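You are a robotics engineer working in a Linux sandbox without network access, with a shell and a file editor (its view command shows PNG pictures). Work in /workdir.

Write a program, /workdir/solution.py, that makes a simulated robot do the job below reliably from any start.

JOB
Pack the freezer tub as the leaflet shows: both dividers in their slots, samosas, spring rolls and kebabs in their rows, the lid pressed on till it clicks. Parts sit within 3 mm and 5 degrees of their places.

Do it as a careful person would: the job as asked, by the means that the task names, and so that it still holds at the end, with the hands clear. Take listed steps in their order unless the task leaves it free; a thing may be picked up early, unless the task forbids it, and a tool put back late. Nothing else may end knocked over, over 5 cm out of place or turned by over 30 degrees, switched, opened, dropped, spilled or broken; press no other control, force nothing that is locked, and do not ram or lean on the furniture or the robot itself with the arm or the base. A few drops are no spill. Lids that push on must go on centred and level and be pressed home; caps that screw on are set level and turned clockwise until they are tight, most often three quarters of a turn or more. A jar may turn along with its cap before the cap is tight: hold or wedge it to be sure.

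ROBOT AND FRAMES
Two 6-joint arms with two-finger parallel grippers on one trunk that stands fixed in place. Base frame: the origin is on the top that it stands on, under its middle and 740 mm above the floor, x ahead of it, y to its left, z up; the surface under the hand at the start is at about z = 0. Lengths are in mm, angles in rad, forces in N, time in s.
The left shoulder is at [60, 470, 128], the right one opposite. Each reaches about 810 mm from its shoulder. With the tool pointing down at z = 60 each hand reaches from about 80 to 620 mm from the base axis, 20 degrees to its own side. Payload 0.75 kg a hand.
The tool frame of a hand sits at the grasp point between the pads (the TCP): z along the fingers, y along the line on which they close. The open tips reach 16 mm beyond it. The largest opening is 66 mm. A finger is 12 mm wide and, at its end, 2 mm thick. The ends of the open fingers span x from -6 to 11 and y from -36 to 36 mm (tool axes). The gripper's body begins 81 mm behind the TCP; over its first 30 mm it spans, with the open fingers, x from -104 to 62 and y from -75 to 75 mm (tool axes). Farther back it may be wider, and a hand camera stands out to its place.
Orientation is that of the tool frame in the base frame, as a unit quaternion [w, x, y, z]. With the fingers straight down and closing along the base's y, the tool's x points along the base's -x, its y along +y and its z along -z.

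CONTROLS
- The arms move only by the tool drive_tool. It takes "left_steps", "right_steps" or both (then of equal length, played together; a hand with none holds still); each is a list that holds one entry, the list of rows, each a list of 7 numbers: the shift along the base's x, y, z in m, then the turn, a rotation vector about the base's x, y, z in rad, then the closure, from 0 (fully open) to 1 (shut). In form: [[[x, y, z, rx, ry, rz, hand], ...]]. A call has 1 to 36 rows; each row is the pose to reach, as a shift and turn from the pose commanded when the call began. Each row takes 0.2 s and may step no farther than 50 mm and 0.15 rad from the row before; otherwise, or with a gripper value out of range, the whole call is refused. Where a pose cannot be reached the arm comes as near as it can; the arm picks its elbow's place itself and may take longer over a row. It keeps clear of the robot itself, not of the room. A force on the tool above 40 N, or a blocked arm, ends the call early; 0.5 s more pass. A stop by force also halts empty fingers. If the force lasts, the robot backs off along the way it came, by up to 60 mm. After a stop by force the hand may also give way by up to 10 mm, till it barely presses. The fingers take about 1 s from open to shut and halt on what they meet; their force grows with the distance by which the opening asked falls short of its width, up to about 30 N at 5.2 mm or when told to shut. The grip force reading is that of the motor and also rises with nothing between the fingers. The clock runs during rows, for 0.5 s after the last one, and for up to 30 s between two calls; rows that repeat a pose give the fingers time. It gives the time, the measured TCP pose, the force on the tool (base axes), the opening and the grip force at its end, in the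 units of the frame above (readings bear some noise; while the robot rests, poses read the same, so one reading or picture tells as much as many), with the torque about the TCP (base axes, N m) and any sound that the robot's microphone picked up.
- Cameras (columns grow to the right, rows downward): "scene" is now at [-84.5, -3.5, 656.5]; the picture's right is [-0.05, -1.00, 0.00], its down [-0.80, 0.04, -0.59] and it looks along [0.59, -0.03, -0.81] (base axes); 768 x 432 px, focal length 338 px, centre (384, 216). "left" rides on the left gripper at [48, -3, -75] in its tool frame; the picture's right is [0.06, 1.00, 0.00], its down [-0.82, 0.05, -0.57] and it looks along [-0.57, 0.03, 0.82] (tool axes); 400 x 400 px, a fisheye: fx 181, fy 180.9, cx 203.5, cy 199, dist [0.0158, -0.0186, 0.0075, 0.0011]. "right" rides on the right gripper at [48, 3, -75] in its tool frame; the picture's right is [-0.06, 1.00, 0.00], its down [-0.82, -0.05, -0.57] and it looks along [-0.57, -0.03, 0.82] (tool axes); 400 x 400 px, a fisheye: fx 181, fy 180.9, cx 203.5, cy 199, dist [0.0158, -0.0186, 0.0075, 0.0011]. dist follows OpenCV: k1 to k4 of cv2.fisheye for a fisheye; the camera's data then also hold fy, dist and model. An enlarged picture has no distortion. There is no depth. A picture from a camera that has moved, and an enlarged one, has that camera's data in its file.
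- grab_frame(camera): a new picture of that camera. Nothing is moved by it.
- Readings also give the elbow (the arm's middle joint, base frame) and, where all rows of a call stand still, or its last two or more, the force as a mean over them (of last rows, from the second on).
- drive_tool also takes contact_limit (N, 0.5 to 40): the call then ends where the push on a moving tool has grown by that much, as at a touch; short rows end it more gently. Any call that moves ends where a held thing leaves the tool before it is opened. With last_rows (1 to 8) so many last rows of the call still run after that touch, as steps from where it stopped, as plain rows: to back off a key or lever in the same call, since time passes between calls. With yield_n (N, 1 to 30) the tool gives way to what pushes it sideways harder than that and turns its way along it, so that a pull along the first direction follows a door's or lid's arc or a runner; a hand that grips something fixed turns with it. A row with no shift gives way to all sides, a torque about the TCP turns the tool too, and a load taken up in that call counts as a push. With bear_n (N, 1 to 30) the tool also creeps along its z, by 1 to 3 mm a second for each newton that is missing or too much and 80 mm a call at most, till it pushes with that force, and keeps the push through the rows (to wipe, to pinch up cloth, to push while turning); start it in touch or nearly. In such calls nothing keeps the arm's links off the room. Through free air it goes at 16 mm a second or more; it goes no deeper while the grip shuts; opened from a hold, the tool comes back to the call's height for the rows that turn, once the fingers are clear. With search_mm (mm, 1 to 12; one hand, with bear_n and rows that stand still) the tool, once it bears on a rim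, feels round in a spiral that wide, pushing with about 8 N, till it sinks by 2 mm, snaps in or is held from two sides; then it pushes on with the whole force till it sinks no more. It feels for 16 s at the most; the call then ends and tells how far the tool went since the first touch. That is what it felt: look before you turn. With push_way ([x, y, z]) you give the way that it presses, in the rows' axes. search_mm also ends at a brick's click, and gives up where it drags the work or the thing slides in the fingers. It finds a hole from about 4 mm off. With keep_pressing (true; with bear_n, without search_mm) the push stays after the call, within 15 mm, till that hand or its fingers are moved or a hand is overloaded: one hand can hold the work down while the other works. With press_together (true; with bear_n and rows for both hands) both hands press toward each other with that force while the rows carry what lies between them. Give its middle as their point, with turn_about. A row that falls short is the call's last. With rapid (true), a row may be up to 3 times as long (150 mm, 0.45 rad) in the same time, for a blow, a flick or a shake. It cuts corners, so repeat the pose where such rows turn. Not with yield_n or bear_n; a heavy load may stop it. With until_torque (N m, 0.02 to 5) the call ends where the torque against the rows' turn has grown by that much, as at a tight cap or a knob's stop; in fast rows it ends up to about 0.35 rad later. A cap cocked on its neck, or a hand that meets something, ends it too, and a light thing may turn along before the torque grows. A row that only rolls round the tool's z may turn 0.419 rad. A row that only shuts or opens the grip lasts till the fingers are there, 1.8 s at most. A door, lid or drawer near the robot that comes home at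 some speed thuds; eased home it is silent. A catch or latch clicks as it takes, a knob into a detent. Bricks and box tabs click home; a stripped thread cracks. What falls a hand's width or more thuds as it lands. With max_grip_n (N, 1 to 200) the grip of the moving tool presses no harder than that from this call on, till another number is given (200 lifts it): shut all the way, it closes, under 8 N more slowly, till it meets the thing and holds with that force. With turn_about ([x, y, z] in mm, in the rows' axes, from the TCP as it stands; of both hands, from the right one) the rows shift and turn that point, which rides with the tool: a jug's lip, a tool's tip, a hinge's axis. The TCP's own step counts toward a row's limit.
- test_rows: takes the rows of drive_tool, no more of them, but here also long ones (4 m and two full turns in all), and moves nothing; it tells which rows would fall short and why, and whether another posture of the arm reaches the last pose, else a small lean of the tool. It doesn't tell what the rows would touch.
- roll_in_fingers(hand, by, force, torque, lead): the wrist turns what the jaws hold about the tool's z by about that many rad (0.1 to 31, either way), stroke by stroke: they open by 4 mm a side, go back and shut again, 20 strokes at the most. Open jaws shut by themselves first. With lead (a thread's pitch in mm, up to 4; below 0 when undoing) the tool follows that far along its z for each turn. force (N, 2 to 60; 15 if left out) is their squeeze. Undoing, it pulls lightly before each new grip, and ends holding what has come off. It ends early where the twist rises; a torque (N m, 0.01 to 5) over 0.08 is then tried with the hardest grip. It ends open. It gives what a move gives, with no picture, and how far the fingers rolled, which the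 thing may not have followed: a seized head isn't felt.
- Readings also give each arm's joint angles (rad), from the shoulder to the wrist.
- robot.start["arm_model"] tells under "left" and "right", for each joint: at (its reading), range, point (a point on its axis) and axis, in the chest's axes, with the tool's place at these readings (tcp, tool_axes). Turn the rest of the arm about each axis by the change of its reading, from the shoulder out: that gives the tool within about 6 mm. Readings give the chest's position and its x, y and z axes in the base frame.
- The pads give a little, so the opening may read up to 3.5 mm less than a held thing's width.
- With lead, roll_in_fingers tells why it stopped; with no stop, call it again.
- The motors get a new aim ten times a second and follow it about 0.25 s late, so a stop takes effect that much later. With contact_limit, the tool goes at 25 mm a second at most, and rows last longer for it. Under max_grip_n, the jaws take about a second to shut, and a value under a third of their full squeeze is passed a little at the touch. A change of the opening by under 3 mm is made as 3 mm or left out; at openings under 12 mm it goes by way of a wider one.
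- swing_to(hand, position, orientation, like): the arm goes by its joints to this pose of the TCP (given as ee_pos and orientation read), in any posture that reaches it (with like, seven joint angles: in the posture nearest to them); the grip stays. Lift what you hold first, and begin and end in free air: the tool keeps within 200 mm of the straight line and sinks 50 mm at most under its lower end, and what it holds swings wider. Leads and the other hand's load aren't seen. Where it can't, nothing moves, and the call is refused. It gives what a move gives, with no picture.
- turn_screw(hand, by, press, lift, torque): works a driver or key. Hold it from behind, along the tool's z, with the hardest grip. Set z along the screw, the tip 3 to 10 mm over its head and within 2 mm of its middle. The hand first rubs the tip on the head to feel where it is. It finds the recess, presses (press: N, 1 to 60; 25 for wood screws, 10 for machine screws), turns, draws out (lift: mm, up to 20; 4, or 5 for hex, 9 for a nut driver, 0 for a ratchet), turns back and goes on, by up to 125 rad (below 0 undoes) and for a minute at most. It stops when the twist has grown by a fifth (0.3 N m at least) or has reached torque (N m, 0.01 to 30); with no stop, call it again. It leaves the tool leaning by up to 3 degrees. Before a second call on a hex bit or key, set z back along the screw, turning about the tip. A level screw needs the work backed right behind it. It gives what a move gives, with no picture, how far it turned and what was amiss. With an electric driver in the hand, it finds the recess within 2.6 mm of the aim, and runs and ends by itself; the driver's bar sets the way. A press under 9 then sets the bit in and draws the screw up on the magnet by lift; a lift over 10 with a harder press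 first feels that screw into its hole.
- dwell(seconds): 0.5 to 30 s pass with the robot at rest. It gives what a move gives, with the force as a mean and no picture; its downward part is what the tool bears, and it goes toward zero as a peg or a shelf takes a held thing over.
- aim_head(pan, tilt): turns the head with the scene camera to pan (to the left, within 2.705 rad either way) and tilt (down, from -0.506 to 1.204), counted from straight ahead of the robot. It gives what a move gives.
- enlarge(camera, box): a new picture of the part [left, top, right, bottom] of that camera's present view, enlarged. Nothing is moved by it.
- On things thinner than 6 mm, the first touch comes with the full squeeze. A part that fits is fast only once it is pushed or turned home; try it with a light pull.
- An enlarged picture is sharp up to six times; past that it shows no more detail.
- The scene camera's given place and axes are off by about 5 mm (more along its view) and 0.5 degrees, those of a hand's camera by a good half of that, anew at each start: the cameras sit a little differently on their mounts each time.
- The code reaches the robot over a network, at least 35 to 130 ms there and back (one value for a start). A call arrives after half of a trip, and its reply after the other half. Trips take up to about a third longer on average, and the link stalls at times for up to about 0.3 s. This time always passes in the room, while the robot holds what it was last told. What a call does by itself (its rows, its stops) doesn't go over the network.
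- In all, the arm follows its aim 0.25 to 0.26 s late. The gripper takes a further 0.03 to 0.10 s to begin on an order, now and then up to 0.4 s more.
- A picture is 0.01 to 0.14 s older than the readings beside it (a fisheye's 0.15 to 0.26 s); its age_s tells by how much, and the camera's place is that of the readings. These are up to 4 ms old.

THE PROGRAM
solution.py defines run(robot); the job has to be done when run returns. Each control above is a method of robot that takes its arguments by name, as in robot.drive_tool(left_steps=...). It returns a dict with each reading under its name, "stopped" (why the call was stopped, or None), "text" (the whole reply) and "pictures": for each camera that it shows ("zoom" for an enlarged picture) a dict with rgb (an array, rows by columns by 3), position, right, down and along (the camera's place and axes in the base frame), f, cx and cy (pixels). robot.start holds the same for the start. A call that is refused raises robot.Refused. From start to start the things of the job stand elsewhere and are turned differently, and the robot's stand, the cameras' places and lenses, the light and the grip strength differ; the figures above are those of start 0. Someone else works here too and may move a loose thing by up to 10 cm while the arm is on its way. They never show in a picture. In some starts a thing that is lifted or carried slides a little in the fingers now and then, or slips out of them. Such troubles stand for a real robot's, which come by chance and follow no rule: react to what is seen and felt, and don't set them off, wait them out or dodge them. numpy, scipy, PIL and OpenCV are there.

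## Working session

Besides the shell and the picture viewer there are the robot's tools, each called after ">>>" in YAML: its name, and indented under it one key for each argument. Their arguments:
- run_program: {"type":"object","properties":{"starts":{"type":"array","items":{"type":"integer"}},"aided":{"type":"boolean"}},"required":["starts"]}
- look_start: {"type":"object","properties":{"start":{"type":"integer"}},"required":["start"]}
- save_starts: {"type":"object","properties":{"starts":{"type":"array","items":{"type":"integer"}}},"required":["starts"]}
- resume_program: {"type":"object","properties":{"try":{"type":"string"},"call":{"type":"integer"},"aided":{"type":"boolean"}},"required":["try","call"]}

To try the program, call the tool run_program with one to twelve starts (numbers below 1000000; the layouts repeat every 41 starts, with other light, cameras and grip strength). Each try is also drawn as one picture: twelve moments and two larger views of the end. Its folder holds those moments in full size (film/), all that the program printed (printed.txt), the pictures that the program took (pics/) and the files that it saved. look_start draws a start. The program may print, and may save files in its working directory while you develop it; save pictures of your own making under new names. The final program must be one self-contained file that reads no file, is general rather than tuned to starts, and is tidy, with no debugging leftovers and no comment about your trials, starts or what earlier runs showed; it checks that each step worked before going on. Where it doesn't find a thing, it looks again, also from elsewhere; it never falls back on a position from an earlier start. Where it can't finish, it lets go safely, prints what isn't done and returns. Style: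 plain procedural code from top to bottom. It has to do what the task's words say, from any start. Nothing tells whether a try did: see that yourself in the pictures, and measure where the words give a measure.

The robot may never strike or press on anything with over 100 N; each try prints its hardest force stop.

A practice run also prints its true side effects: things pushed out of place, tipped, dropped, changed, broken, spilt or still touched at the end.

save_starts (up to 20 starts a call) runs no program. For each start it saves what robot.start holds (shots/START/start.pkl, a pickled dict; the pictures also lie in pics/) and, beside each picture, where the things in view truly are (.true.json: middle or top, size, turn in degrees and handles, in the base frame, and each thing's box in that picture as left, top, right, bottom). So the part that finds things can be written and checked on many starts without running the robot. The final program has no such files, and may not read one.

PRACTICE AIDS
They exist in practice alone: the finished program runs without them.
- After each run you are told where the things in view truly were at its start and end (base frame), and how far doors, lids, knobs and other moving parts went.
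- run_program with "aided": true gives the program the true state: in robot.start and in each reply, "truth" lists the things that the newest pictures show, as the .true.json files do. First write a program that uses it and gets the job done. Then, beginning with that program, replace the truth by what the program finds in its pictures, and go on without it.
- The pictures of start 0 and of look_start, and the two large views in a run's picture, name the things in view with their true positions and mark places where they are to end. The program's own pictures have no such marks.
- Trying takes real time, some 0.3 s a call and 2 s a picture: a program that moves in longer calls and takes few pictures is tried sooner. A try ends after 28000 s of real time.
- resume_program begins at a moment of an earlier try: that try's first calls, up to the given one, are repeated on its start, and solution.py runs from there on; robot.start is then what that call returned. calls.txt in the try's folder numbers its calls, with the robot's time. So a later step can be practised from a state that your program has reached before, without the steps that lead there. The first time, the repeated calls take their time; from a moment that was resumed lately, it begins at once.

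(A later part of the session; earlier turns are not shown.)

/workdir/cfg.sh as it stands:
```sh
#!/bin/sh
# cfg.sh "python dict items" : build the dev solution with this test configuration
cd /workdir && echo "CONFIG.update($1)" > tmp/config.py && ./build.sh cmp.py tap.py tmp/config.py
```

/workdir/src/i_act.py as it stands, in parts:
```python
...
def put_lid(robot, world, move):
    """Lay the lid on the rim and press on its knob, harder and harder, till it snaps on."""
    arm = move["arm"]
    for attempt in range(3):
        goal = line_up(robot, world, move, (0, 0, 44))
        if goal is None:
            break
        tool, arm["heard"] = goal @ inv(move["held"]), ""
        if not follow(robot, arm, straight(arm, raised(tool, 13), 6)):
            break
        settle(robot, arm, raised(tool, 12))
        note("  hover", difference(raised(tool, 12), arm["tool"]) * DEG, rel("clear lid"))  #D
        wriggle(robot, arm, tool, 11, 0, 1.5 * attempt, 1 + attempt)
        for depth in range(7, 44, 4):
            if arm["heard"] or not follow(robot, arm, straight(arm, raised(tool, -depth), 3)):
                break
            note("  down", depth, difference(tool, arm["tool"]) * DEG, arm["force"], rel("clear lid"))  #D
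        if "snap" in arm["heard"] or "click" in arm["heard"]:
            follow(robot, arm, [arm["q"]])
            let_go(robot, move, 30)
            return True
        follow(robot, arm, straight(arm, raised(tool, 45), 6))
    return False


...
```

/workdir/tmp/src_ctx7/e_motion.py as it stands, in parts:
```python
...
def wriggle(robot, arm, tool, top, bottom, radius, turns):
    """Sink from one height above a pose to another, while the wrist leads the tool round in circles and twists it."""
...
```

```bash
cd /workdir && cat src/b_vision.py | sed -n 1,261p
```

```text
# ---------------------------------------------------------------- pictures

WOOD = np.array([0.21, 0.33])


def project(picture, points):
    """Pixels of points that are given in the camera's frame."""
    flat, depth = points[..., :2], points[..., 2:]
    if picture.get("model") == "fisheye":
        radius = norm(flat, axis=-1, keepdims=True) + 1e-9
        angle = np.arctan2(radius, depth)
        flat = flat / radius * angle * np.polyval([*picture["dist"][::-1], 1], angle ** 2)
    else:
        flat = flat / np.maximum(depth, 1e-3)
    return flat * [picture["f"], picture.get("fy", picture["f"])] + [picture["cx"], picture["cy"]]


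def pixels_of(picture, points):
    return project(picture, apply(inv(picture["eye"]), points))


def in_view(picture, pixels, rim=3):
    height, width = picture["rgb"].shape[:2]
    inside = (pixels > rim).all(-1) & (pixels < [width - rim, height - rim]).all(-1)
    if picture.get("model") == "fisheye":
        inside &= norm(pixels - [picture["cx"], picture["cy"]], axis=-1) < 0.485 * width - rim
    return inside


def sample(image, pixels):
    return cv2.remap(image, pixels.astype(np.float32), None, cv2.INTER_LINEAR, borderMode=cv2.BORDER_REPLICATE)


def colours(rgb, blur):
    """Redness, yellowness and brightness on a log scale: the first two hardly change in a shadow."""
    log = np.log(cv2.GaussianBlur(rgb.astype(np.float32), (0, 0), blur) + 4)
    return log[..., 0] - log[..., 1], log[..., 1] - log[..., 2], log[..., 1]


def colour_cast(rgb):
    """The colour that this camera gives the wooden table."""
    red, yellow, light = colours(rgb, 1.5)
    hues = np.c_[red.ravel(), yellow.ravel()][(light.ravel() > 4.2) & (rgb.max(2).ravel() < 250)]
    wood = WOOD
    for width in (0.2, 0.12, 0.08):
        close = hues[norm(hues - wood, axis=1) < width]
        wood = np.median(close, 0) if len(close) else wood
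    return wood


def ramp(values, zero, one):
    return np.clip((values - zero) / (one - zero), 0, 1)


def cue(picture, name):
    """An image that is high on the named material and low around it."""
    if name not in picture:
        red, yellow, light = colours(picture["rgb"], 0.7 if name in ("bright", "dark") else 1.0)
        red, yellow = red - picture["cast"][0], yellow - picture["cast"][1]
        warm = ramp(red + yellow, -0.35, -0.08) * ramp(light, 2.9, 3.4)
        if name == "pastry":
            image = warm * ramp(yellow - 2 * red, 0.01, 0.11) * ramp(yellow, 0.75, 0.55)
        elif name == "meat":
            image = warm * ramp(red - 0.25 * yellow, 0.02, 0.11) * ramp(yellow, -0.25, -0.1)
            size = int(2.5 * picture["f"] / picture["range"]) * 2 + 1
            image = cv2.morphologyEx(image.astype(np.float32), cv2.MORPH_CLOSE,
                                     cv2.getStructuringElement(cv2.MORPH_ELLIPSE, (size, size)))
        elif name == "teal":
            image = ramp(yellow - red, -0.03, 0.3) * ramp(red, -0.18, -0.28)
        elif name == "mat":
            image = ramp(red + yellow, -0.15, -0.55)
        else:
            image = np.exp(light) / cv2.GaussianBlur(np.exp(light), (0, 0), 10) * (2.5 if name == "bright" else -2.5)
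        picture[name] = image.astype(np.float32)
    return picture[name]


def top_view(picture, name, height, corner, size, scale):
    """The cue as it would lie on a level plane; rows run along x and columns along y, from corner on."""
    rows, columns = np.mgrid[:size[0], :size[1]]
    points = np.dstack([corner[0] + rows * scale, corner[1] + columns * scale, np.full(size, height)])
    pixels = pixels_of(picture, points)
    return np.where(in_view(picture, pixels, 0), sample(cue(picture, name), pixels), np.float32(np.nan))


# ---------------------------------------------------------------- outlines and fitting them

def box_points(x, y, z):
    return np.array(list(itertools.product(x, y, z)), float)


def block(points):
    """A convex body as its planes: a point lies inside where all of them give less than zero."""
    return np.unique(ConvexHull(points).equations.round(5), axis=0)


def box(x, y, z):
    return np.c_[np.vstack([-np.eye(3), np.eye(3)]), [x[0], y[0], z[0], -x[1], -y[1], -z[1]]]


def surface(points, step=2.0):
    """Points spread evenly over a convex body."""
    spots = []
    for corners in points[ConvexHull(points).simplices]:
        count = int(norm(corners - np.roll(corners, 1, 0), axis=1).max() / step * 1.5) + 1
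        first, second = np.triu_indices(count + 1)
        spots.append(np.c_[first, second - first, count - second] / count @ corners)
    spots = np.vstack(spots)
    return spots[np.unique((spots / step).round(), axis=0, return_index=True)[1]]


def moved_blocks(T, blocks):
    back = inv(T)
    return [planes @ back for planes in blocks]


def hidden(origin, points, blocks, margin):
    """Which points a block hides from the origin."""
    covered = np.zeros(len(points), bool)
    for planes in blocks:
        start = planes[:, :3] @ origin + planes[:, 3] - margin
        slope = (points - origin) @ planes[:, :3].T + 1e-9
        cut = -start / slope
        covered |= np.where(slope < 0, cut, 0).max(1).clip(0) < np.where(slope > 0, cut, 1).min(1).clip(None, 1)
    return covered


def line(start, end, step):
    """Points along an edge, each with the edge's direction. Seen from above, the thing lies on its left."""
    start, end = np.array(start, float), np.array(end, float)
    shares = np.linspace(0, 1, max(2, int(norm(end - start) / step) + 1))[:, None]
    return np.c_[start + shares * (end - start), np.tile(unit(end - start), (len(shares), 1))]


def rectangle(half_x, half_y, z, corner, step):
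    turns = np.array([[1, 0, 0], [0, 1, 0], [-1, 0, 0], [0, -1, 0], [1, 0, 0]])
    half = np.array([half_x, half_y, 0])
    return np.vstack([line(out * half - along * (half - corner) + UP * z, out * half + along * (half - corner) + UP * z, step)
                      for out, along in zip(turns, turns[1:])])


def silhouette(points, M, count=60, least=0):
    """Points and directions along the outline of a convex body that lies at M in the camera's frame."""
    seen = apply(M, points)
    way = unit(unit(seen).mean(0))
    if (seen @ way).min() < 1:
        way = -M[:3, 2]
    across = unit(np.cross(way, [0.6, 0.8, 0]))
    flat = seen @ np.c_[np.cross(way, across), across] / np.maximum(seen @ way, 1)[:, None]
    ring = cv2.convexHull((flat * 1000).astype(np.float32), returnPoints=False).ravel()
    ring = np.r_[ring, ring[0]]
    length = np.r_[0, np.cumsum(norm(np.diff(flat[ring], axis=0), axis=1))]
    marks = (np.arange(count) + 0.5) / count * length[-1]
    marks = np.r_[marks, (length[:-1] + np.outer((np.arange(least) + 1) / (least + 1), np.diff(length))).ravel()]
    side = np.searchsorted(length, marks) - 1
    along = points[ring[side + 1]] - points[ring[side]]
    share = (marks - length[side]) / (length[side + 1] - length[side] + 1e-12)
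    return np.c_[points[ring[side]] + share[:, None] * along, unit(along)]


def find_edges(picture, name, edges, M, reach):
    """For the edge points in sight: where the cue drops most within reach (mm) of them, and by how much.

    The lid's rim passes for the mat's edge, so a wide search leaves that out where something teal is near.
    """
    points = apply(M, edges[:, :3])
    at = project(picture, points)
    keep = in_view(picture, at) & (points[:, 2] > 0)
    keep[keep] = ~hidden(picture["eye"][:3, 3], apply(picture["eye"], points[keep]), picture["blocks"], 1.0 + reach / 3)
    edges, points, at = edges[keep], points[keep], at[keep]
    if not len(edges):
        return np.zeros((0, 9))
    out = unit(project(picture, points + 0.1 * edges[:, 3:] @ M[:3, :3].T) - at) @ [[0, 1], [-1, 0]]
    scale = picture["f"] / norm(points, axis=1)
    width = np.maximum(reach * scale, 2.0)
    steps = np.linspace(-1, 1, 41)
    spots = at[:, None] + (width[:, None] * steps)[..., None] * out[:, None]
    gap = (np.maximum(1.2, width / 8)[:, None] * out)[:, None]
    drop = sample(cue(picture, name), spots - gap) - sample(cue(picture, name), spots + gap)
    best = (drop * (1 - 0.3 * steps ** 2)).argmax(1)
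    rows = np.arange(len(best))
    strength = drop[rows, best] * (np.abs(steps[best]) < 1) * in_view(picture, spots[rows, best], 0)
    found = np.c_[edges[:, :3], spots[rows, best], out, np.maximum(0.5, 0.3 * scale), strength]
    return found[sample(cue(picture, "teal"), spots).max(1) < 0.5] if name == "mat" and reach > 2 else found


def align(views, placed, x, reaches):
    """Refine the unknowns x, each about 1 at most, so that outlines lie on the edges in pictures.

    A view is a picture and an outline; placed(x) gives each outline's pose in its camera's frame.
    Returns the unknowns and the share of the outlines that was found.
    """
    for reach in reaches:
        found = [np.vstack([find_edges(picture, name, edges, M, reach) for name, edges in outline(M)])
                 for (picture, outline), M in zip(views, placed(x))]

        def misses(values):
            return np.concatenate([((project(picture, apply(M, f[:, :3])) - f[:, 3:5]) * f[:, 5:7]).sum(1) / f[:, 7]
                                   for (picture, _), M, f in zip(views, placed(values), found)])

        trust = ramp(np.vstack(found)[:, 8], 0.08, 0.3)
        start, miss = x, misses(x)
        slopes = np.array([misses(x + 1e-3 * step) - miss for step in np.eye(len(x))]).T / 1e-3
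        spread = max(1.0, reach / 1.5)
        for width in (3, 2, 1.5, 1.5):
            left = (miss + slopes @ (x - start)) / spread
            weights = 0.3 * trust / (1 + (left / width) ** 2) / spread ** 2
            x = np.linalg.solve(slopes.T @ (slopes * weights[:, None]) + np.eye(len(x)),
                                slopes.T @ (weights * (slopes @ start - miss)))
    good = (trust > 0.5) & (np.abs(misses(x)) < 3)
    return x, good.sum() / max(len(good), 20)


def locate(pictures, outline, T, spread, reaches):
    """A thing's pose, from a guess T that is off by about spread (shifts and turns, base axes)."""
    eyes = [inv(picture["eye"]) for picture in pictures]
    x, share = align([(picture, outline) for picture in pictures],
                     lambda x: [eye @ nudged(T, x * spread) for eye in eyes], np.zeros(6), reaches)
    return nudged(T, x * spread), share


def candidates(picture, name, points, height, yaws, count, hollow=False):
    """The likeliest level poses of a body at this height: where its outline has the cue inside and not around it."""
    scale, corner, size = 2.5, np.array([-20.0, -800.0]), (280, 640)
    level = height + points[:, 2].mean()
    view = top_view(picture, name, level, corner, size, scale)
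    middle = corner + scale * np.argwhere(np.isfinite(view)).mean(0)
    view = np.nan_to_num(view, nan=np.nanpercentile(view, 30))
    eye, scores, gap = picture["eye"][:3, 3], [], 1 + int(np.ptp(points[:, :2], axis=0).min() / 100)
    for yaw in yaws:
        rays = apply(flat_pose(*middle, height, yaw), points) - eye
        shadow = ((eye + rays * (level - eye[2]) / rays[:, 2:])[:, :2] - middle) / scale
        half = np.abs(shadow).max(0).astype(int) + 2 * gap + 4
        inside = np.zeros(2 * half + 1, np.float32)
        ring = cv2.convexHull(((shadow + half)[:, ::-1] * 8).round().astype(np.int32))
        cv2.fillConvexPoly(inside, ring, 1, shift=3)
        if hollow:
            inside -= cv2.erode(inside, np.ones((7, 7)))
        around = cv2.dilate(inside, np.ones((4 * gap + 5,) * 2)) - cv2.dilate(inside, np.ones((2 * gap + 1,) * 2))
        scores.append(cv2.filter2D(view, -1, inside / inside.sum() - around / around.sum(), borderType=cv2.BORDER_REPLICATE))
    best, turn, poses = np.max(scores, 0), np.argmax(scores, 0), []
    while len(poses) < count and (best.max() > 0.3 or not poses):
        row, column = np.unravel_index(best.argmax(), size)
        poses.append(flat_pose(*corner + scale * np.array([row, column]), height, yaws[turn[row, column]]))
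        cv2.circle(best, (int(column), int(row)), 9, -1, -1)
    return poses


def blobs(pictures, name, count):
    """The spots in space at which the pictures agree best on a small patch of the cue."""
    scale, corner, size = 4.0, np.array([-20.0, -700.0, 8.0]), (170, 350)
    views = np.array([[top_view(picture, name, corner[2] + scale * level, corner, size, scale) for level in range(14)] for picture in pictures])
    shared = np.moveaxis(np.nansum(views, 0) / np.maximum(np.isfinite(views).sum(0), 2), 0, 2)
    score, spots = gaussian_filter(shared, 1.7) - gaussian_filter(shared, (10, 10, 0)), []
    for _ in range(count):
        row, column, level = np.unravel_index(score.argmax(), score.shape)
        spots.append(corner + scale * np.array([row, column, level]))
        score[max(0, row - 8):row + 9, max(0, column - 8):column + 9] = -1
    return spots
```

```bash
cd /workdir && cat src/c_things.py; cat src/f_setup.py
```

```text
# ---------------------------------------------------------------- the parts
# The tub's frame has its origin under its middle, x toward the far wall and y toward the samosas.
# A food's and a divider's frame has its origin in the middle of it; the lid's lies under its middle.

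MAT_X, MAT_Y, MAT_TOP = 170.0, 430.0, 12.0
TUB_X, TUB_Y, TUB_TOP, TUB_WALL, TUB_FLOOR = 113.2, 135.2, 42.0, 2.8, 4.0
SLOTS = (49.0, -56.0)
RIBS = [(x, 61, 121) for x in (-36, 36)] + [(x, *y) for x in (-54, 0, 54) for y in ((-43.5, 36.5), (-123, -67))]
LID_X, LID_Y, SKIRT = 117.3, 139.3, 11.8
LEAFLET_WIDTH, LEAFLET_LEAN, LEAFLET_FOOT = 420.0, 0.423, 208.0


def rounded(outline, height, power, inset):
    """A convex body with this outline at half its height, which draws in toward the top and the bottom."""
    angles = np.linspace(-np.pi / 2, np.pi / 2, 9)
    bend = lambda values: np.sign(values) * np.abs(values) ** (2 / power)
    return np.vstack([np.c_[outline * (1 - np.array(inset) * (1 - bend(np.cos(angle)))),
                            np.full(len(outline), height / 2 * bend(np.sin(angle)))] for angle in angles])


def rounded_polygon(corners, radius):
    angles = np.arange(24) * np.pi / 12
    ways = np.c_[np.cos(angles + 0.13), np.sin(angles + 0.13)]
    return np.array(corners)[(ways @ np.array(corners).T).argmax(1)] + radius * ways


def slab(half_x, half_y, radius, layers):
    """A box with round corners, built of layers that are each given by their height and inset."""
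    corners = list(itertools.product((radius - half_x, half_x - radius), (radius - half_y, half_y - radius)))
    return np.vstack([np.c_[rounded_polygon(corners, radius - inset), np.full(24, z)] for z, inset in layers])


MAT = slab(MAT_X, MAT_Y, 5, [(0, 4), (1.2, 1.4), (4, 0), (8, 0), (10.8, 1.2), (12, 4)])
TUB = slab(TUB_X, TUB_Y, 4, [(0, 3.9), (1.2, 1.2), (4, 0), (TUB_TOP, 0)])
TUB_RIM = rectangle(TUB_X, TUB_Y, TUB_TOP, 8, 4)
KNOB = slab(8, 34, 2.5, [(SKIRT, 0), (26.5, 0), (28.3, 0.7), (29, 2.4)])

SHAPES = {
    "divider": box_points((-109.5, 109.5), (-1.5, 1.5), (-18, 18)),
    "samosa": rounded(rounded_polygon([29.7 * about_z(k * 2 * np.pi / 3)[:2, 0] for k in range(3)], 3.95), 21, 1.75, 0.49),
    "spring roll": rounded(rounded_polygon(list(itertools.product((-33.8, 33.8), (-8.1, 8.1))), 5.35), 22.6, 2.45, (0.08, 0.88)),
    "kebab": rounded(rounded_polygon([(0, 0)], 20.65), 18, 2.75, 0.37),
    "lid": box_points((-LID_X, LID_X), (-LID_Y, LID_Y), (0, SKIRT)),
}
PLANES = {kind: block(points) for kind, points in SHAPES.items()}
SURFACES = {kind: surface(KNOB if kind == "lid" else points) for kind, points in SHAPES.items()}
MATERIAL = {"divider": "teal", "samosa": "pastry", "spring roll": "pastry", "kebab": "meat", "lid": "teal"}
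SYMMETRY = {"divider": 2, "samosa": 3, "spring roll": 2, "kebab": 24, "lid": 2}
FOODS = ("samosa", "spring roll", "kebab")

PLACES = ([("divider", flat_pose(0, y, TUB_FLOOR + 18)) for y in SLOTS]
          + [("samosa", flat_pose(x + 0.3, 91, TUB_FLOOR + 10.5)) for x in (72, 0, -72)]
          + [("spring roll", flat_pose(x, -3.5, TUB_FLOOR + 11.5, np.pi / 2)) for x in (81, 27, -27, -81)]
          + [("kebab", flat_pose(x, -94.8, TUB_FLOOR + 9)) for x in (81, 27, -27, -81)]
          + [("lid", flat_pose(0, 0, TUB_TOP - 7.6))])

TUB_WALLS = ([box(sorted((side * TUB_X, side * (TUB_X - TUB_WALL))), (-TUB_Y, TUB_Y), (0, TUB_TOP)) for side in (1, -1)]
             + [box((-TUB_X, TUB_X), sorted((side * TUB_Y, side * (TUB_Y - TUB_WALL))), (0, TUB_TOP)) for side in (1, -1)])
TUB_RAILS = [box(x, (y - 5, y + 5), (0, 38)) for x in ((-TUB_X, -103), (103, TUB_X)) for y in SLOTS]
TUB_BOTTOM = ([box((-TUB_X, TUB_X), (-TUB_Y, TUB_Y), (0, TUB_FLOOR))]
              + [box((x - 1.5, x + 1.5), y, (0, TUB_FLOOR + 4)) for x, *y in RIBS])
RACK = [box((-84, 84), (-35, 35), (0, 20))] + [box((x - 9, x + 9), (y - 5, y + 5), (0, 33)) for x in (-67, 67) for y in (-20, 20)]
MAT_SLABS = [box((-MAT_X + inset, MAT_X - inset), (-MAT_Y + inset, MAT_Y - inset), (0, top)) for inset, top in ((0, 9.5), (1.5, MAT_TOP))]
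LEAFLET = [box((0, 60), (-LEAFLET_WIDTH / 2, LEAFLET_WIDTH / 2), (0, 300))]
TABLE_AND_ROBOT = ([box((-1000, 1000), (-1500, 1500), (-50, 0)), box((-40, 50), (-45, 45), (0, 700))]
                   + [box((x - half, x + half), (y - half, y + half), (0, top))
                      for x, y, _ in SHOULDER.values() for half, top in ((90, 20), (55, 190))])
SOLIDS = {"divider": [box((-109.5, 109.5), (-1.5, 1.5), (-18, 18))],
          "lid": [box((-LID_X, LID_X), (-LID_Y, LID_Y), (0, SKIRT)), box((-8, 8), (-34, 34), (0, 29))]}


def outline_of(kind):
    counts = {"divider": (100, 5), "lid": (240, 0)}.get(kind, (60, 0))
    bodies = [(SHAPES[kind], *counts)] + [(KNOB, 40, 0)] * (kind == "lid")
    return lambda M: [(MATERIAL[kind], silhouette(points, M, count, least)) for points, count, least in bodies]


def mat_outline(M):
    return [("mat", silhouette(MAT, M, 240))]


def tub_outline(M):
    return [("bright", silhouette(TUB, M, 240))]


def rim_outline(M):
    return [("bright", TUB_RIM)]


# ---------------------------------------------------------------- the hand, in its tool frame

TIP, TIP_MIDDLE, FINGER_SLOPE = 15.8, 3.5, np.arctan(0.44)
MOUNT = {name: pose(Rotation.from_matrix([[0.0585 * side, -0.8162, -0.5748], [0.9983, 0.0483 * side, 0.033 * side],
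                                          [0.0009 * side, -0.5757, 0.8177]]).as_matrix(), (47.7, -2.3 * side, -75.6))
         for name, side in SIDE.items()}
PALM = block(box_points((-104, 20), (-75, 75), (-200, -66)))


def finger_points(opening, side, length=75.0):
    """One finger: a wedge that widens from its tip upward."""
    return np.vstack([box_points((-1.4 - 0.362 * h, 8.5 + 0.2 * h),
                                 side * (opening / 2 + np.array([0.1 * h, 1.6 + 0.44 * h])), (TIP - h,)) for h in (0, length)])


FINGER = block(finger_points(0, 1))
FINGER_EDGES = np.linspace(*finger_points(0, 1).reshape(2, 4, 3), 51).reshape(-1, 3)
BODY = np.vstack([rectangle(87, 75, z, 0, 8)[:, :3] - [17, 0, 0] for z in (-72, -110, -150)])
RAIL = np.vstack([rectangle(43, 75, z, 0, 8)[:, :3] + [7, 0, 0] for z in (-80, -110)])


def hand_blocks(opening):
    return [PALM] + [block(finger_points(opening, side)) for side in (1, -1)]


# ---------------------------------------------------------------- calibration

def rest_pose(arm):
    return pose(pointing_down(), (300, SIDE[arm["name"]] * 560, 200))


def new_arm(robot, name):
    arm = {"name": name, "errors": np.zeros(len(ERROR_SPREAD)), "mount": MOUNT[name], "cast": WOOD, "closure": 0.0,
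           "trim": np.zeros((3, 6)), "heard": ""}
    swing(robot, arm, rest_pose(arm))
    arm["lens"] = hand_picture(robot, arm)
    arm["cast"] = colour_cast(hand_picture(robot, arm, [80, 40, 320, 280])["rgb"])
    return arm


def tub_picture(robot, scene, tub):
    return scene_picture(robot, scene, apply(tub, box_points((-135, 135), (-160, 160), (0, 50))))


def table_pictures(robot, scene):
    return [scene_picture(robot, scene, box_points((10, 660), y, (0,))) for y in ((-170, 520), (-660, 130))]


def fit_tub(picture, tub, outline=rim_outline):
    return locate([picture], outline, tub, np.array([5, 5, 1e-3, 1e-5, 1e-5, 0.03]), (5, 4, 3, 2, 1.5))


def search_tub(picture):
    """The tub anywhere in a picture. Its ribs and the leaflet look like its rim, so many fits are compared."""
    guess, = candidates(picture, "bright", TUB, MAT_TOP, rad(np.arange(-45, 46, 3)), 1)
    guess, _ = locate([picture], tub_outline, guess, np.array([10, 10, 1e-3, 1e-5, 1e-5, 0.06]), (14, 10, 6, 4))
    fits = [fit_tub(picture, guess @ flat_pose(x, 0, 0), lambda M: rim_outline(M) + tub_outline(M)) for x in range(-56, 33, 4)]
    return max(fits, key=lambda fit: fit[1])[0]


def level_scene(scene, things, views):
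    """Correct the scene camera's height and tilt by level things of known size; a view ends with its thing's number."""
    def corrected(x):
        return (nudged(scene["eye"], np.r_[0, 0, 8 * x[0], 0.01 * x[1:3], 0]),
                [nudged(T, np.r_[15 * step[:2], 0, 0, 0, 0.03 * step[2]]) for T, step in zip(things, x[3:].reshape(-1, 3))])

    def placed(x):
        eye, poses = corrected(x)
        return [inv(eye) @ poses[number] for _, _, number in views]

    x, _ = align([view[:2] for view in views], placed, np.zeros(3 + 3 * len(things)), (8, 6, 6, 4, 3, 2, 1.5))
    scene["eye"], poses = corrected(x)
    return poses


def look_at_table(robot, pan, tilt, lift):
    """Aim and calibrate the scene camera, from a guess at its height's error. Returns the world without its parts, or None."""
    robot.aim_head(pan=pan, tilt=tilt)
    scene = robot.grab_frame(camera="scene")["pictures"]["scene"]
    axes = Rotation.from_matrix(np.c_[scene["right"], scene["down"], scene["along"]]).as_matrix()
    scene = dict(scene, eye=pose(axes, scene["position"] + UP * lift), cast=WOOD, range=750, blocks=[])
    halves = table_pictures(robot, scene)
    scene["cast"] = colour_cast(np.vstack([picture["rgb"] for picture in halves]))
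    mat, = candidates(scene, "mat", MAT, 0, rad(np.arange(-6, 7, 1)), 1)
    mat, _ = locate([scene], mat_outline, mat, np.array([10, 10, 1e-3, 1e-5, 1e-5, 0.03]), (14, 10, 6))
    views = [(dict(picture, cast=scene["cast"]), mat_outline, 0) for picture in halves]
    mat, = level_scene(scene, [mat], views)
    world = {"scene": scene, "tub": search_tub(scene), "parts": [], "failures": []}
    picture, share = find_tub(robot, world)
    world["mat"], world["tub"] = level_scene(scene, [mat, world["tub"]], views + [(picture, rim_outline, 1)])
    world["leaflet"] = find_leaflet(scene, world["mat"])
    return world if share > 0.8 else None


def calibration_poses(arm, mat, tub):
    side = SIDE[arm["name"]]
    around_tub = [(-40, 0, 170, 0, 0, 0), (-60, 40, 120, 0, 0, 0), (-20, 70, 130, -60, 0, 0), (-50, -10, 130, 50, 0, 0),
                  (0, 30, 120, 0, -15, 10), (-30, 70, 120, -100, 0, 0)]
    around_mat = [(60, 330, 120, 40, 0, 0), (-130, 260, 120, 110, 0, 0), (-200, 60, 120, -40, 0, 0)]
    return [within_reach(arm, pose(pointing_down(rad(side * yaw), rad([side * roll, pitch])), (T[0, 3] + x, T[1, 3] + side * y, z)))
            for T, views in ((tub, around_tub), (mat, around_mat)) for x, y, z, yaw, roll, pitch in views]


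def calibration_pictures(robot, arm, mat, tub):
    pictures = []
    for T in calibration_poses(arm, mat, tub):
        travel(robot, arm, T)
        if not pictures:
            fingers = []
            for opening in (26, FULL_OPENING):
                set_opening(robot, arm, opening, rows=3)
                fingers.append(hand_picture(robot, arm, [110, 110, 290, 290]))
            arm["mount"] = fit_mount(arm, fingers)
        pictures.append(hand_picture(robot, arm))
    travel(robot, arm, rest_pose(arm))
    return pictures


def calibrate(robot, world, arm):
    """Find an arm's errors; it is done again if the tub was moved meanwhile. Says whether it worked."""
    for _ in range(3):
        tub = world["tub"]
        pictures = calibration_pictures(robot, arm, world["mat"], tub)
        find_tub(robot, world)
        arm["errors"], share = fit_errors(arm, pictures, [(tub_outline, world["tub"]), (mat_outline, world["mat"])])
        take_reading(arm, arm["reply"])
        note(arm["name"], "calibrated", share, "tub moved", difference(world["tub"], tub)[:2], np.degrees(arm["errors"][:6]))  #D
        if share > 0.7 and norm((world["tub"] - tub)[:3, 3]) < 1.5:
            break
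    return share > 0.6
```

>>> resume_program:
  try: "031_start89"
  call: 657
  aided: true

```text
start 89: the program ran to its end; ended at 1108 s after 3 calls; force stops 0; side effects: batch lid is still touched; picture: runs/034_start89/film.png
truly, at the start (base frame, mm): freezer tub middle [402.0, -58.0, 33.0], turned -90.0 degrees; teal divider middle [245.0, -58.0, 38.0], turned -90.0 degrees; teal divider middle [205.0, -58.0, 38.0], turned -90.0 degrees; samosa middle [293.0, 340.0, 23.0], turned -99.0 degrees; samosa middle [353.0, 223.0, 23.0], turned -102.0 degrees; samosa middle [453.0, 226.0, 23.0], turned -86.0 degrees; spring roll middle [450.0, 344.0, 24.0], turned -37.0 degrees; spring roll middle [541.0, 318.0, 19.0], turned -55.0 degrees; spring roll middle [130.0, 139.0, 12.0], turned -36.0 degrees; spring roll middle [204.0, 377.0, 24.0], turned -47.0 degrees; kebab middle [482.0, 135.0, 21.0], turned 4.0 degrees; kebab middle [409.0, 129.0, 21.0], turned -143.0 degrees; kebab middle [232.0, 163.0, 21.0], turned -113.0 degrees; kebab middle [120.0, 58.0, 9.0], turned -86.0 degrees; clear lid middle [316.0, -403.0, 27.0], turned -169.0 degrees; yellow napkin middle [386.0, -644.0, 18.0], its own corners [[355.0, -667.0, 1.0], [272.0, -608.0, 13.0], [461.0, -672.0, 18.0], [483.0, -710.0, 1.0]], 20% lying open
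truly, at the end (base frame, mm): freezer tub middle [402.0, -57.0, 33.0], turned -90.0 degrees; teal divider middle [403.0, -7.0, 34.0], turned -180.0 degrees; teal divider middle [402.0, -112.0, 34.0], turned -180.0 degrees; samosa middle [470.0, 40.0, 27.0], turned 29.0 degrees; samosa middle [328.0, 26.0, 27.0], turned 150.0 degrees; samosa middle [411.0, 36.0, 27.0], turned -90.0 degrees; spring roll middle [429.0, -60.0, 28.0], turned -90.0 degrees; spring roll middle [322.0, -61.0, 28.0], turned 90.0 degrees; spring roll middle [484.0, -60.0, 28.0], turned -90.0 degrees; spring roll middle [376.0, -61.0, 28.0], turned 91.0 degrees; kebab middle [376.0, -151.0, 25.0], turned 139.0 degrees; kebab middle [322.0, -151.0, 25.0], turned -66.0 degrees; kebab middle [430.0, -152.0, 25.0], turned -91.0 degrees; kebab middle [482.0, -152.0, 25.0], turned -85.0 degrees; clear lid middle [403.0, -57.0, 70.0], turned -89.0 degrees; blue prep board middle [350.0, -50.0, 6.0], turned -90.0 degrees
time: 1107.8
left_ee_pos: [294.7, 561.8, 203.1]
left_orientation: [0.0, -0.044, 0.999, -0.003]
left_force: [0.1, 0.5, -0.1]
left_torque: [0.01, 0.01, 0.0]
left_gripper_width: 66.0
left_grasp_force: 0.1
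left_joint angles: [-0.377, -0.347, 0.0, 2.011, 0.005, 1.48, -0.29]
left_elbow: [17.1, 452.9, 430.0]
right_ee_pos: [403.8, -57.9, 90.1]
right_orientation: [0.004, 0.713, -0.701, -0.013]
right_force: [3.1, 4.7, -0.6]
right_torque: [-0.06, 0.1, -0.02]
right_gripper_width: 15.6
right_grasp_force: 21.1
right_joint angles: [0.866, 0.703, 0.0, 0.963, 0.026, 1.482, -0.724]
right_elbow: [215.0, -288.0, 318.0]
right joints allow a turn about the tool's z of: [3.665, -2.269]
chest position: [0.2, -0.2, 128.1]
chest axes: [[1.0, 0.0, 0.0], [0.0, 1.0, 0.0], [0.0, 0.0, 1.0]]
head pan, tilt: [0.002, 1.0]
{'name': 'freezer tub', 'centre': [402.0, -57.0, 33.0], 'size': [270.0, 226.0, 42.0], 'yaw': -90.0, 'tilt': 0}
{'name': 'teal divider', 'centre': [403.0, -7.0, 34.0], 'size': [219.0, 3.0, 36.0], 'yaw': -180.0, 'tilt': 0}
{'name': 'teal divider', 'centre': [402.0, -112.0, 34.0], 'size': [219.0, 3.0, 36.0], 'yaw': -180.0, 'tilt': 0}
{'name': 'clear lid', 'centre': [403.0, -57.0, 70.0], 'size': [278.0, 234.0, 29.0], 'yaw': -89.0, 'tilt': 0}
{'name': 'freezer tub', 'centre': [402.0, -57.0, 33.0], 'size': [270.0, 226.0, 42.0], 'yaw': -90.0, 'tilt': 0}
{'name': 'teal divider', 'centre': [403.0, -7.0, 34.0], 'size': [219.0, 3.0, 36.0], 'yaw': -180.0, 'tilt': 0}
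{'name': 'teal divider', 'centre': [402.0, -112.0, 34.0], 'size': [219.0, 3.0, 36.0], 'yaw': -180.0, 'tilt': 0}
{'name': 'clear lid', 'centre': [403.0, -57.0, 70.0], 'size': [278.0, 234.0, 29.0], 'yaw': -89.0, 'tilt': 0}
```

```bash
cd /workdir && python - <<'EOF'
p='src/i_act.py'
s=open(p).read()
s=s.replace("wriggle(robot, arm, tool, 11, 0, 1.5 * attempt, 1 + attempt)\n        for depth in range(7, 44, 4):","wriggle(robot, arm, tool, 11, 0, 1.4 + 0.8 * attempt, 3)\n        for depth in range(7, 36 + 4 * attempt, 4):")
open(p,'w').write(s)
EOF
grep -n "1.4 + 0.8" -A2 src/i_act.py; cat tap.py | sed -n 1,200p | grep -n "def inject" -A28; ./cfg.sh "drop={'divider':(1,),'lid':(1,)},stop=99"; wc -l solution.py
```

```text
250:        wriggle(robot, arm, tool, 11, 0, 1.4 + 0.8 * attempt, 3)
251-        for depth in range(7, 36 + 4 * attempt, 4):
252-            if arm["heard"] or not follow(robot, arm, straight(arm, raised(tool, -depth), 3)):
50:def inject(move,world):
51-    """let the part fall after a random number of rows"""
52-    kind=move['part']['kind']
53-    if 'rng' not in INJ: INJ['rng']=np.random.default_rng(int(abs(sum(TAP.start['left_joint angles'])*1e4+TAP.start['head pan, tilt'][0]*1e5))+CONFIG.get('seed',0));INJ['n']={}
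54-    n=INJ['n'][kind]=INJ['n'].get(kind,0)+1
55-    INJ['rows']=None
56-    if n in CONFIG['drop'].get(kind,()): INJ['rows']=int(INJ['rng'].integers(*CONFIG.get('rows',(3,26))));INJ['arm']=move['arm']
57-    if INJ['rows'] is not None and CONFIG.get('over'):
58-        INJ['rows']=None;arm=move['arm'];g=INJ['rng']
59-        if 'aside' in move and move['part'].get('known'):
60-            CONFIG['drop'][kind]=tuple(k+1 if k>=n else k for k in CONFIG['drop'][kind]);return
61-        spot=apply(world['tub'],[g.uniform(-125,105),g.uniform(-140,140),g.uniform(75,110)])
62-        follow(TAP,arm,straight(arm,raised(arm['tool'],45)))
63-        travel(TAP,arm,within_reach(arm,pose(arm['tool'][:3,:3],spot),590));INJ['rows']=0
64-_send=send
65-def send(robot,arm,commands,**options):
66-    if INJ['rows'] is not None and arm is INJ['arm']:
67-        if len(commands)<=INJ['rows']: INJ['rows']-=len(commands)
68-        else:
69-            k,INJ['rows']=INJ['rows'],None
70-            c=arm['closure']
71-            if k: _send(robot,arm,commands[:k],**options)
72-            arm['closure']=max(0,1-(arm['opening']+9)/66);_send(robot,arm,[arm['command']]*4)
73-            arm['closure']=c;_send(robot,arm,[arm['command']]*4)
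74-            arm['stopped']='the held thing left the tool';note('   DROPPED',arm['tool'][:3,3],arm['opening'])
75-            return False
76-    return _send(robot,arm,commands,**options)
77-_holders=holders
78-def holders(world):
1963 solution.py
```

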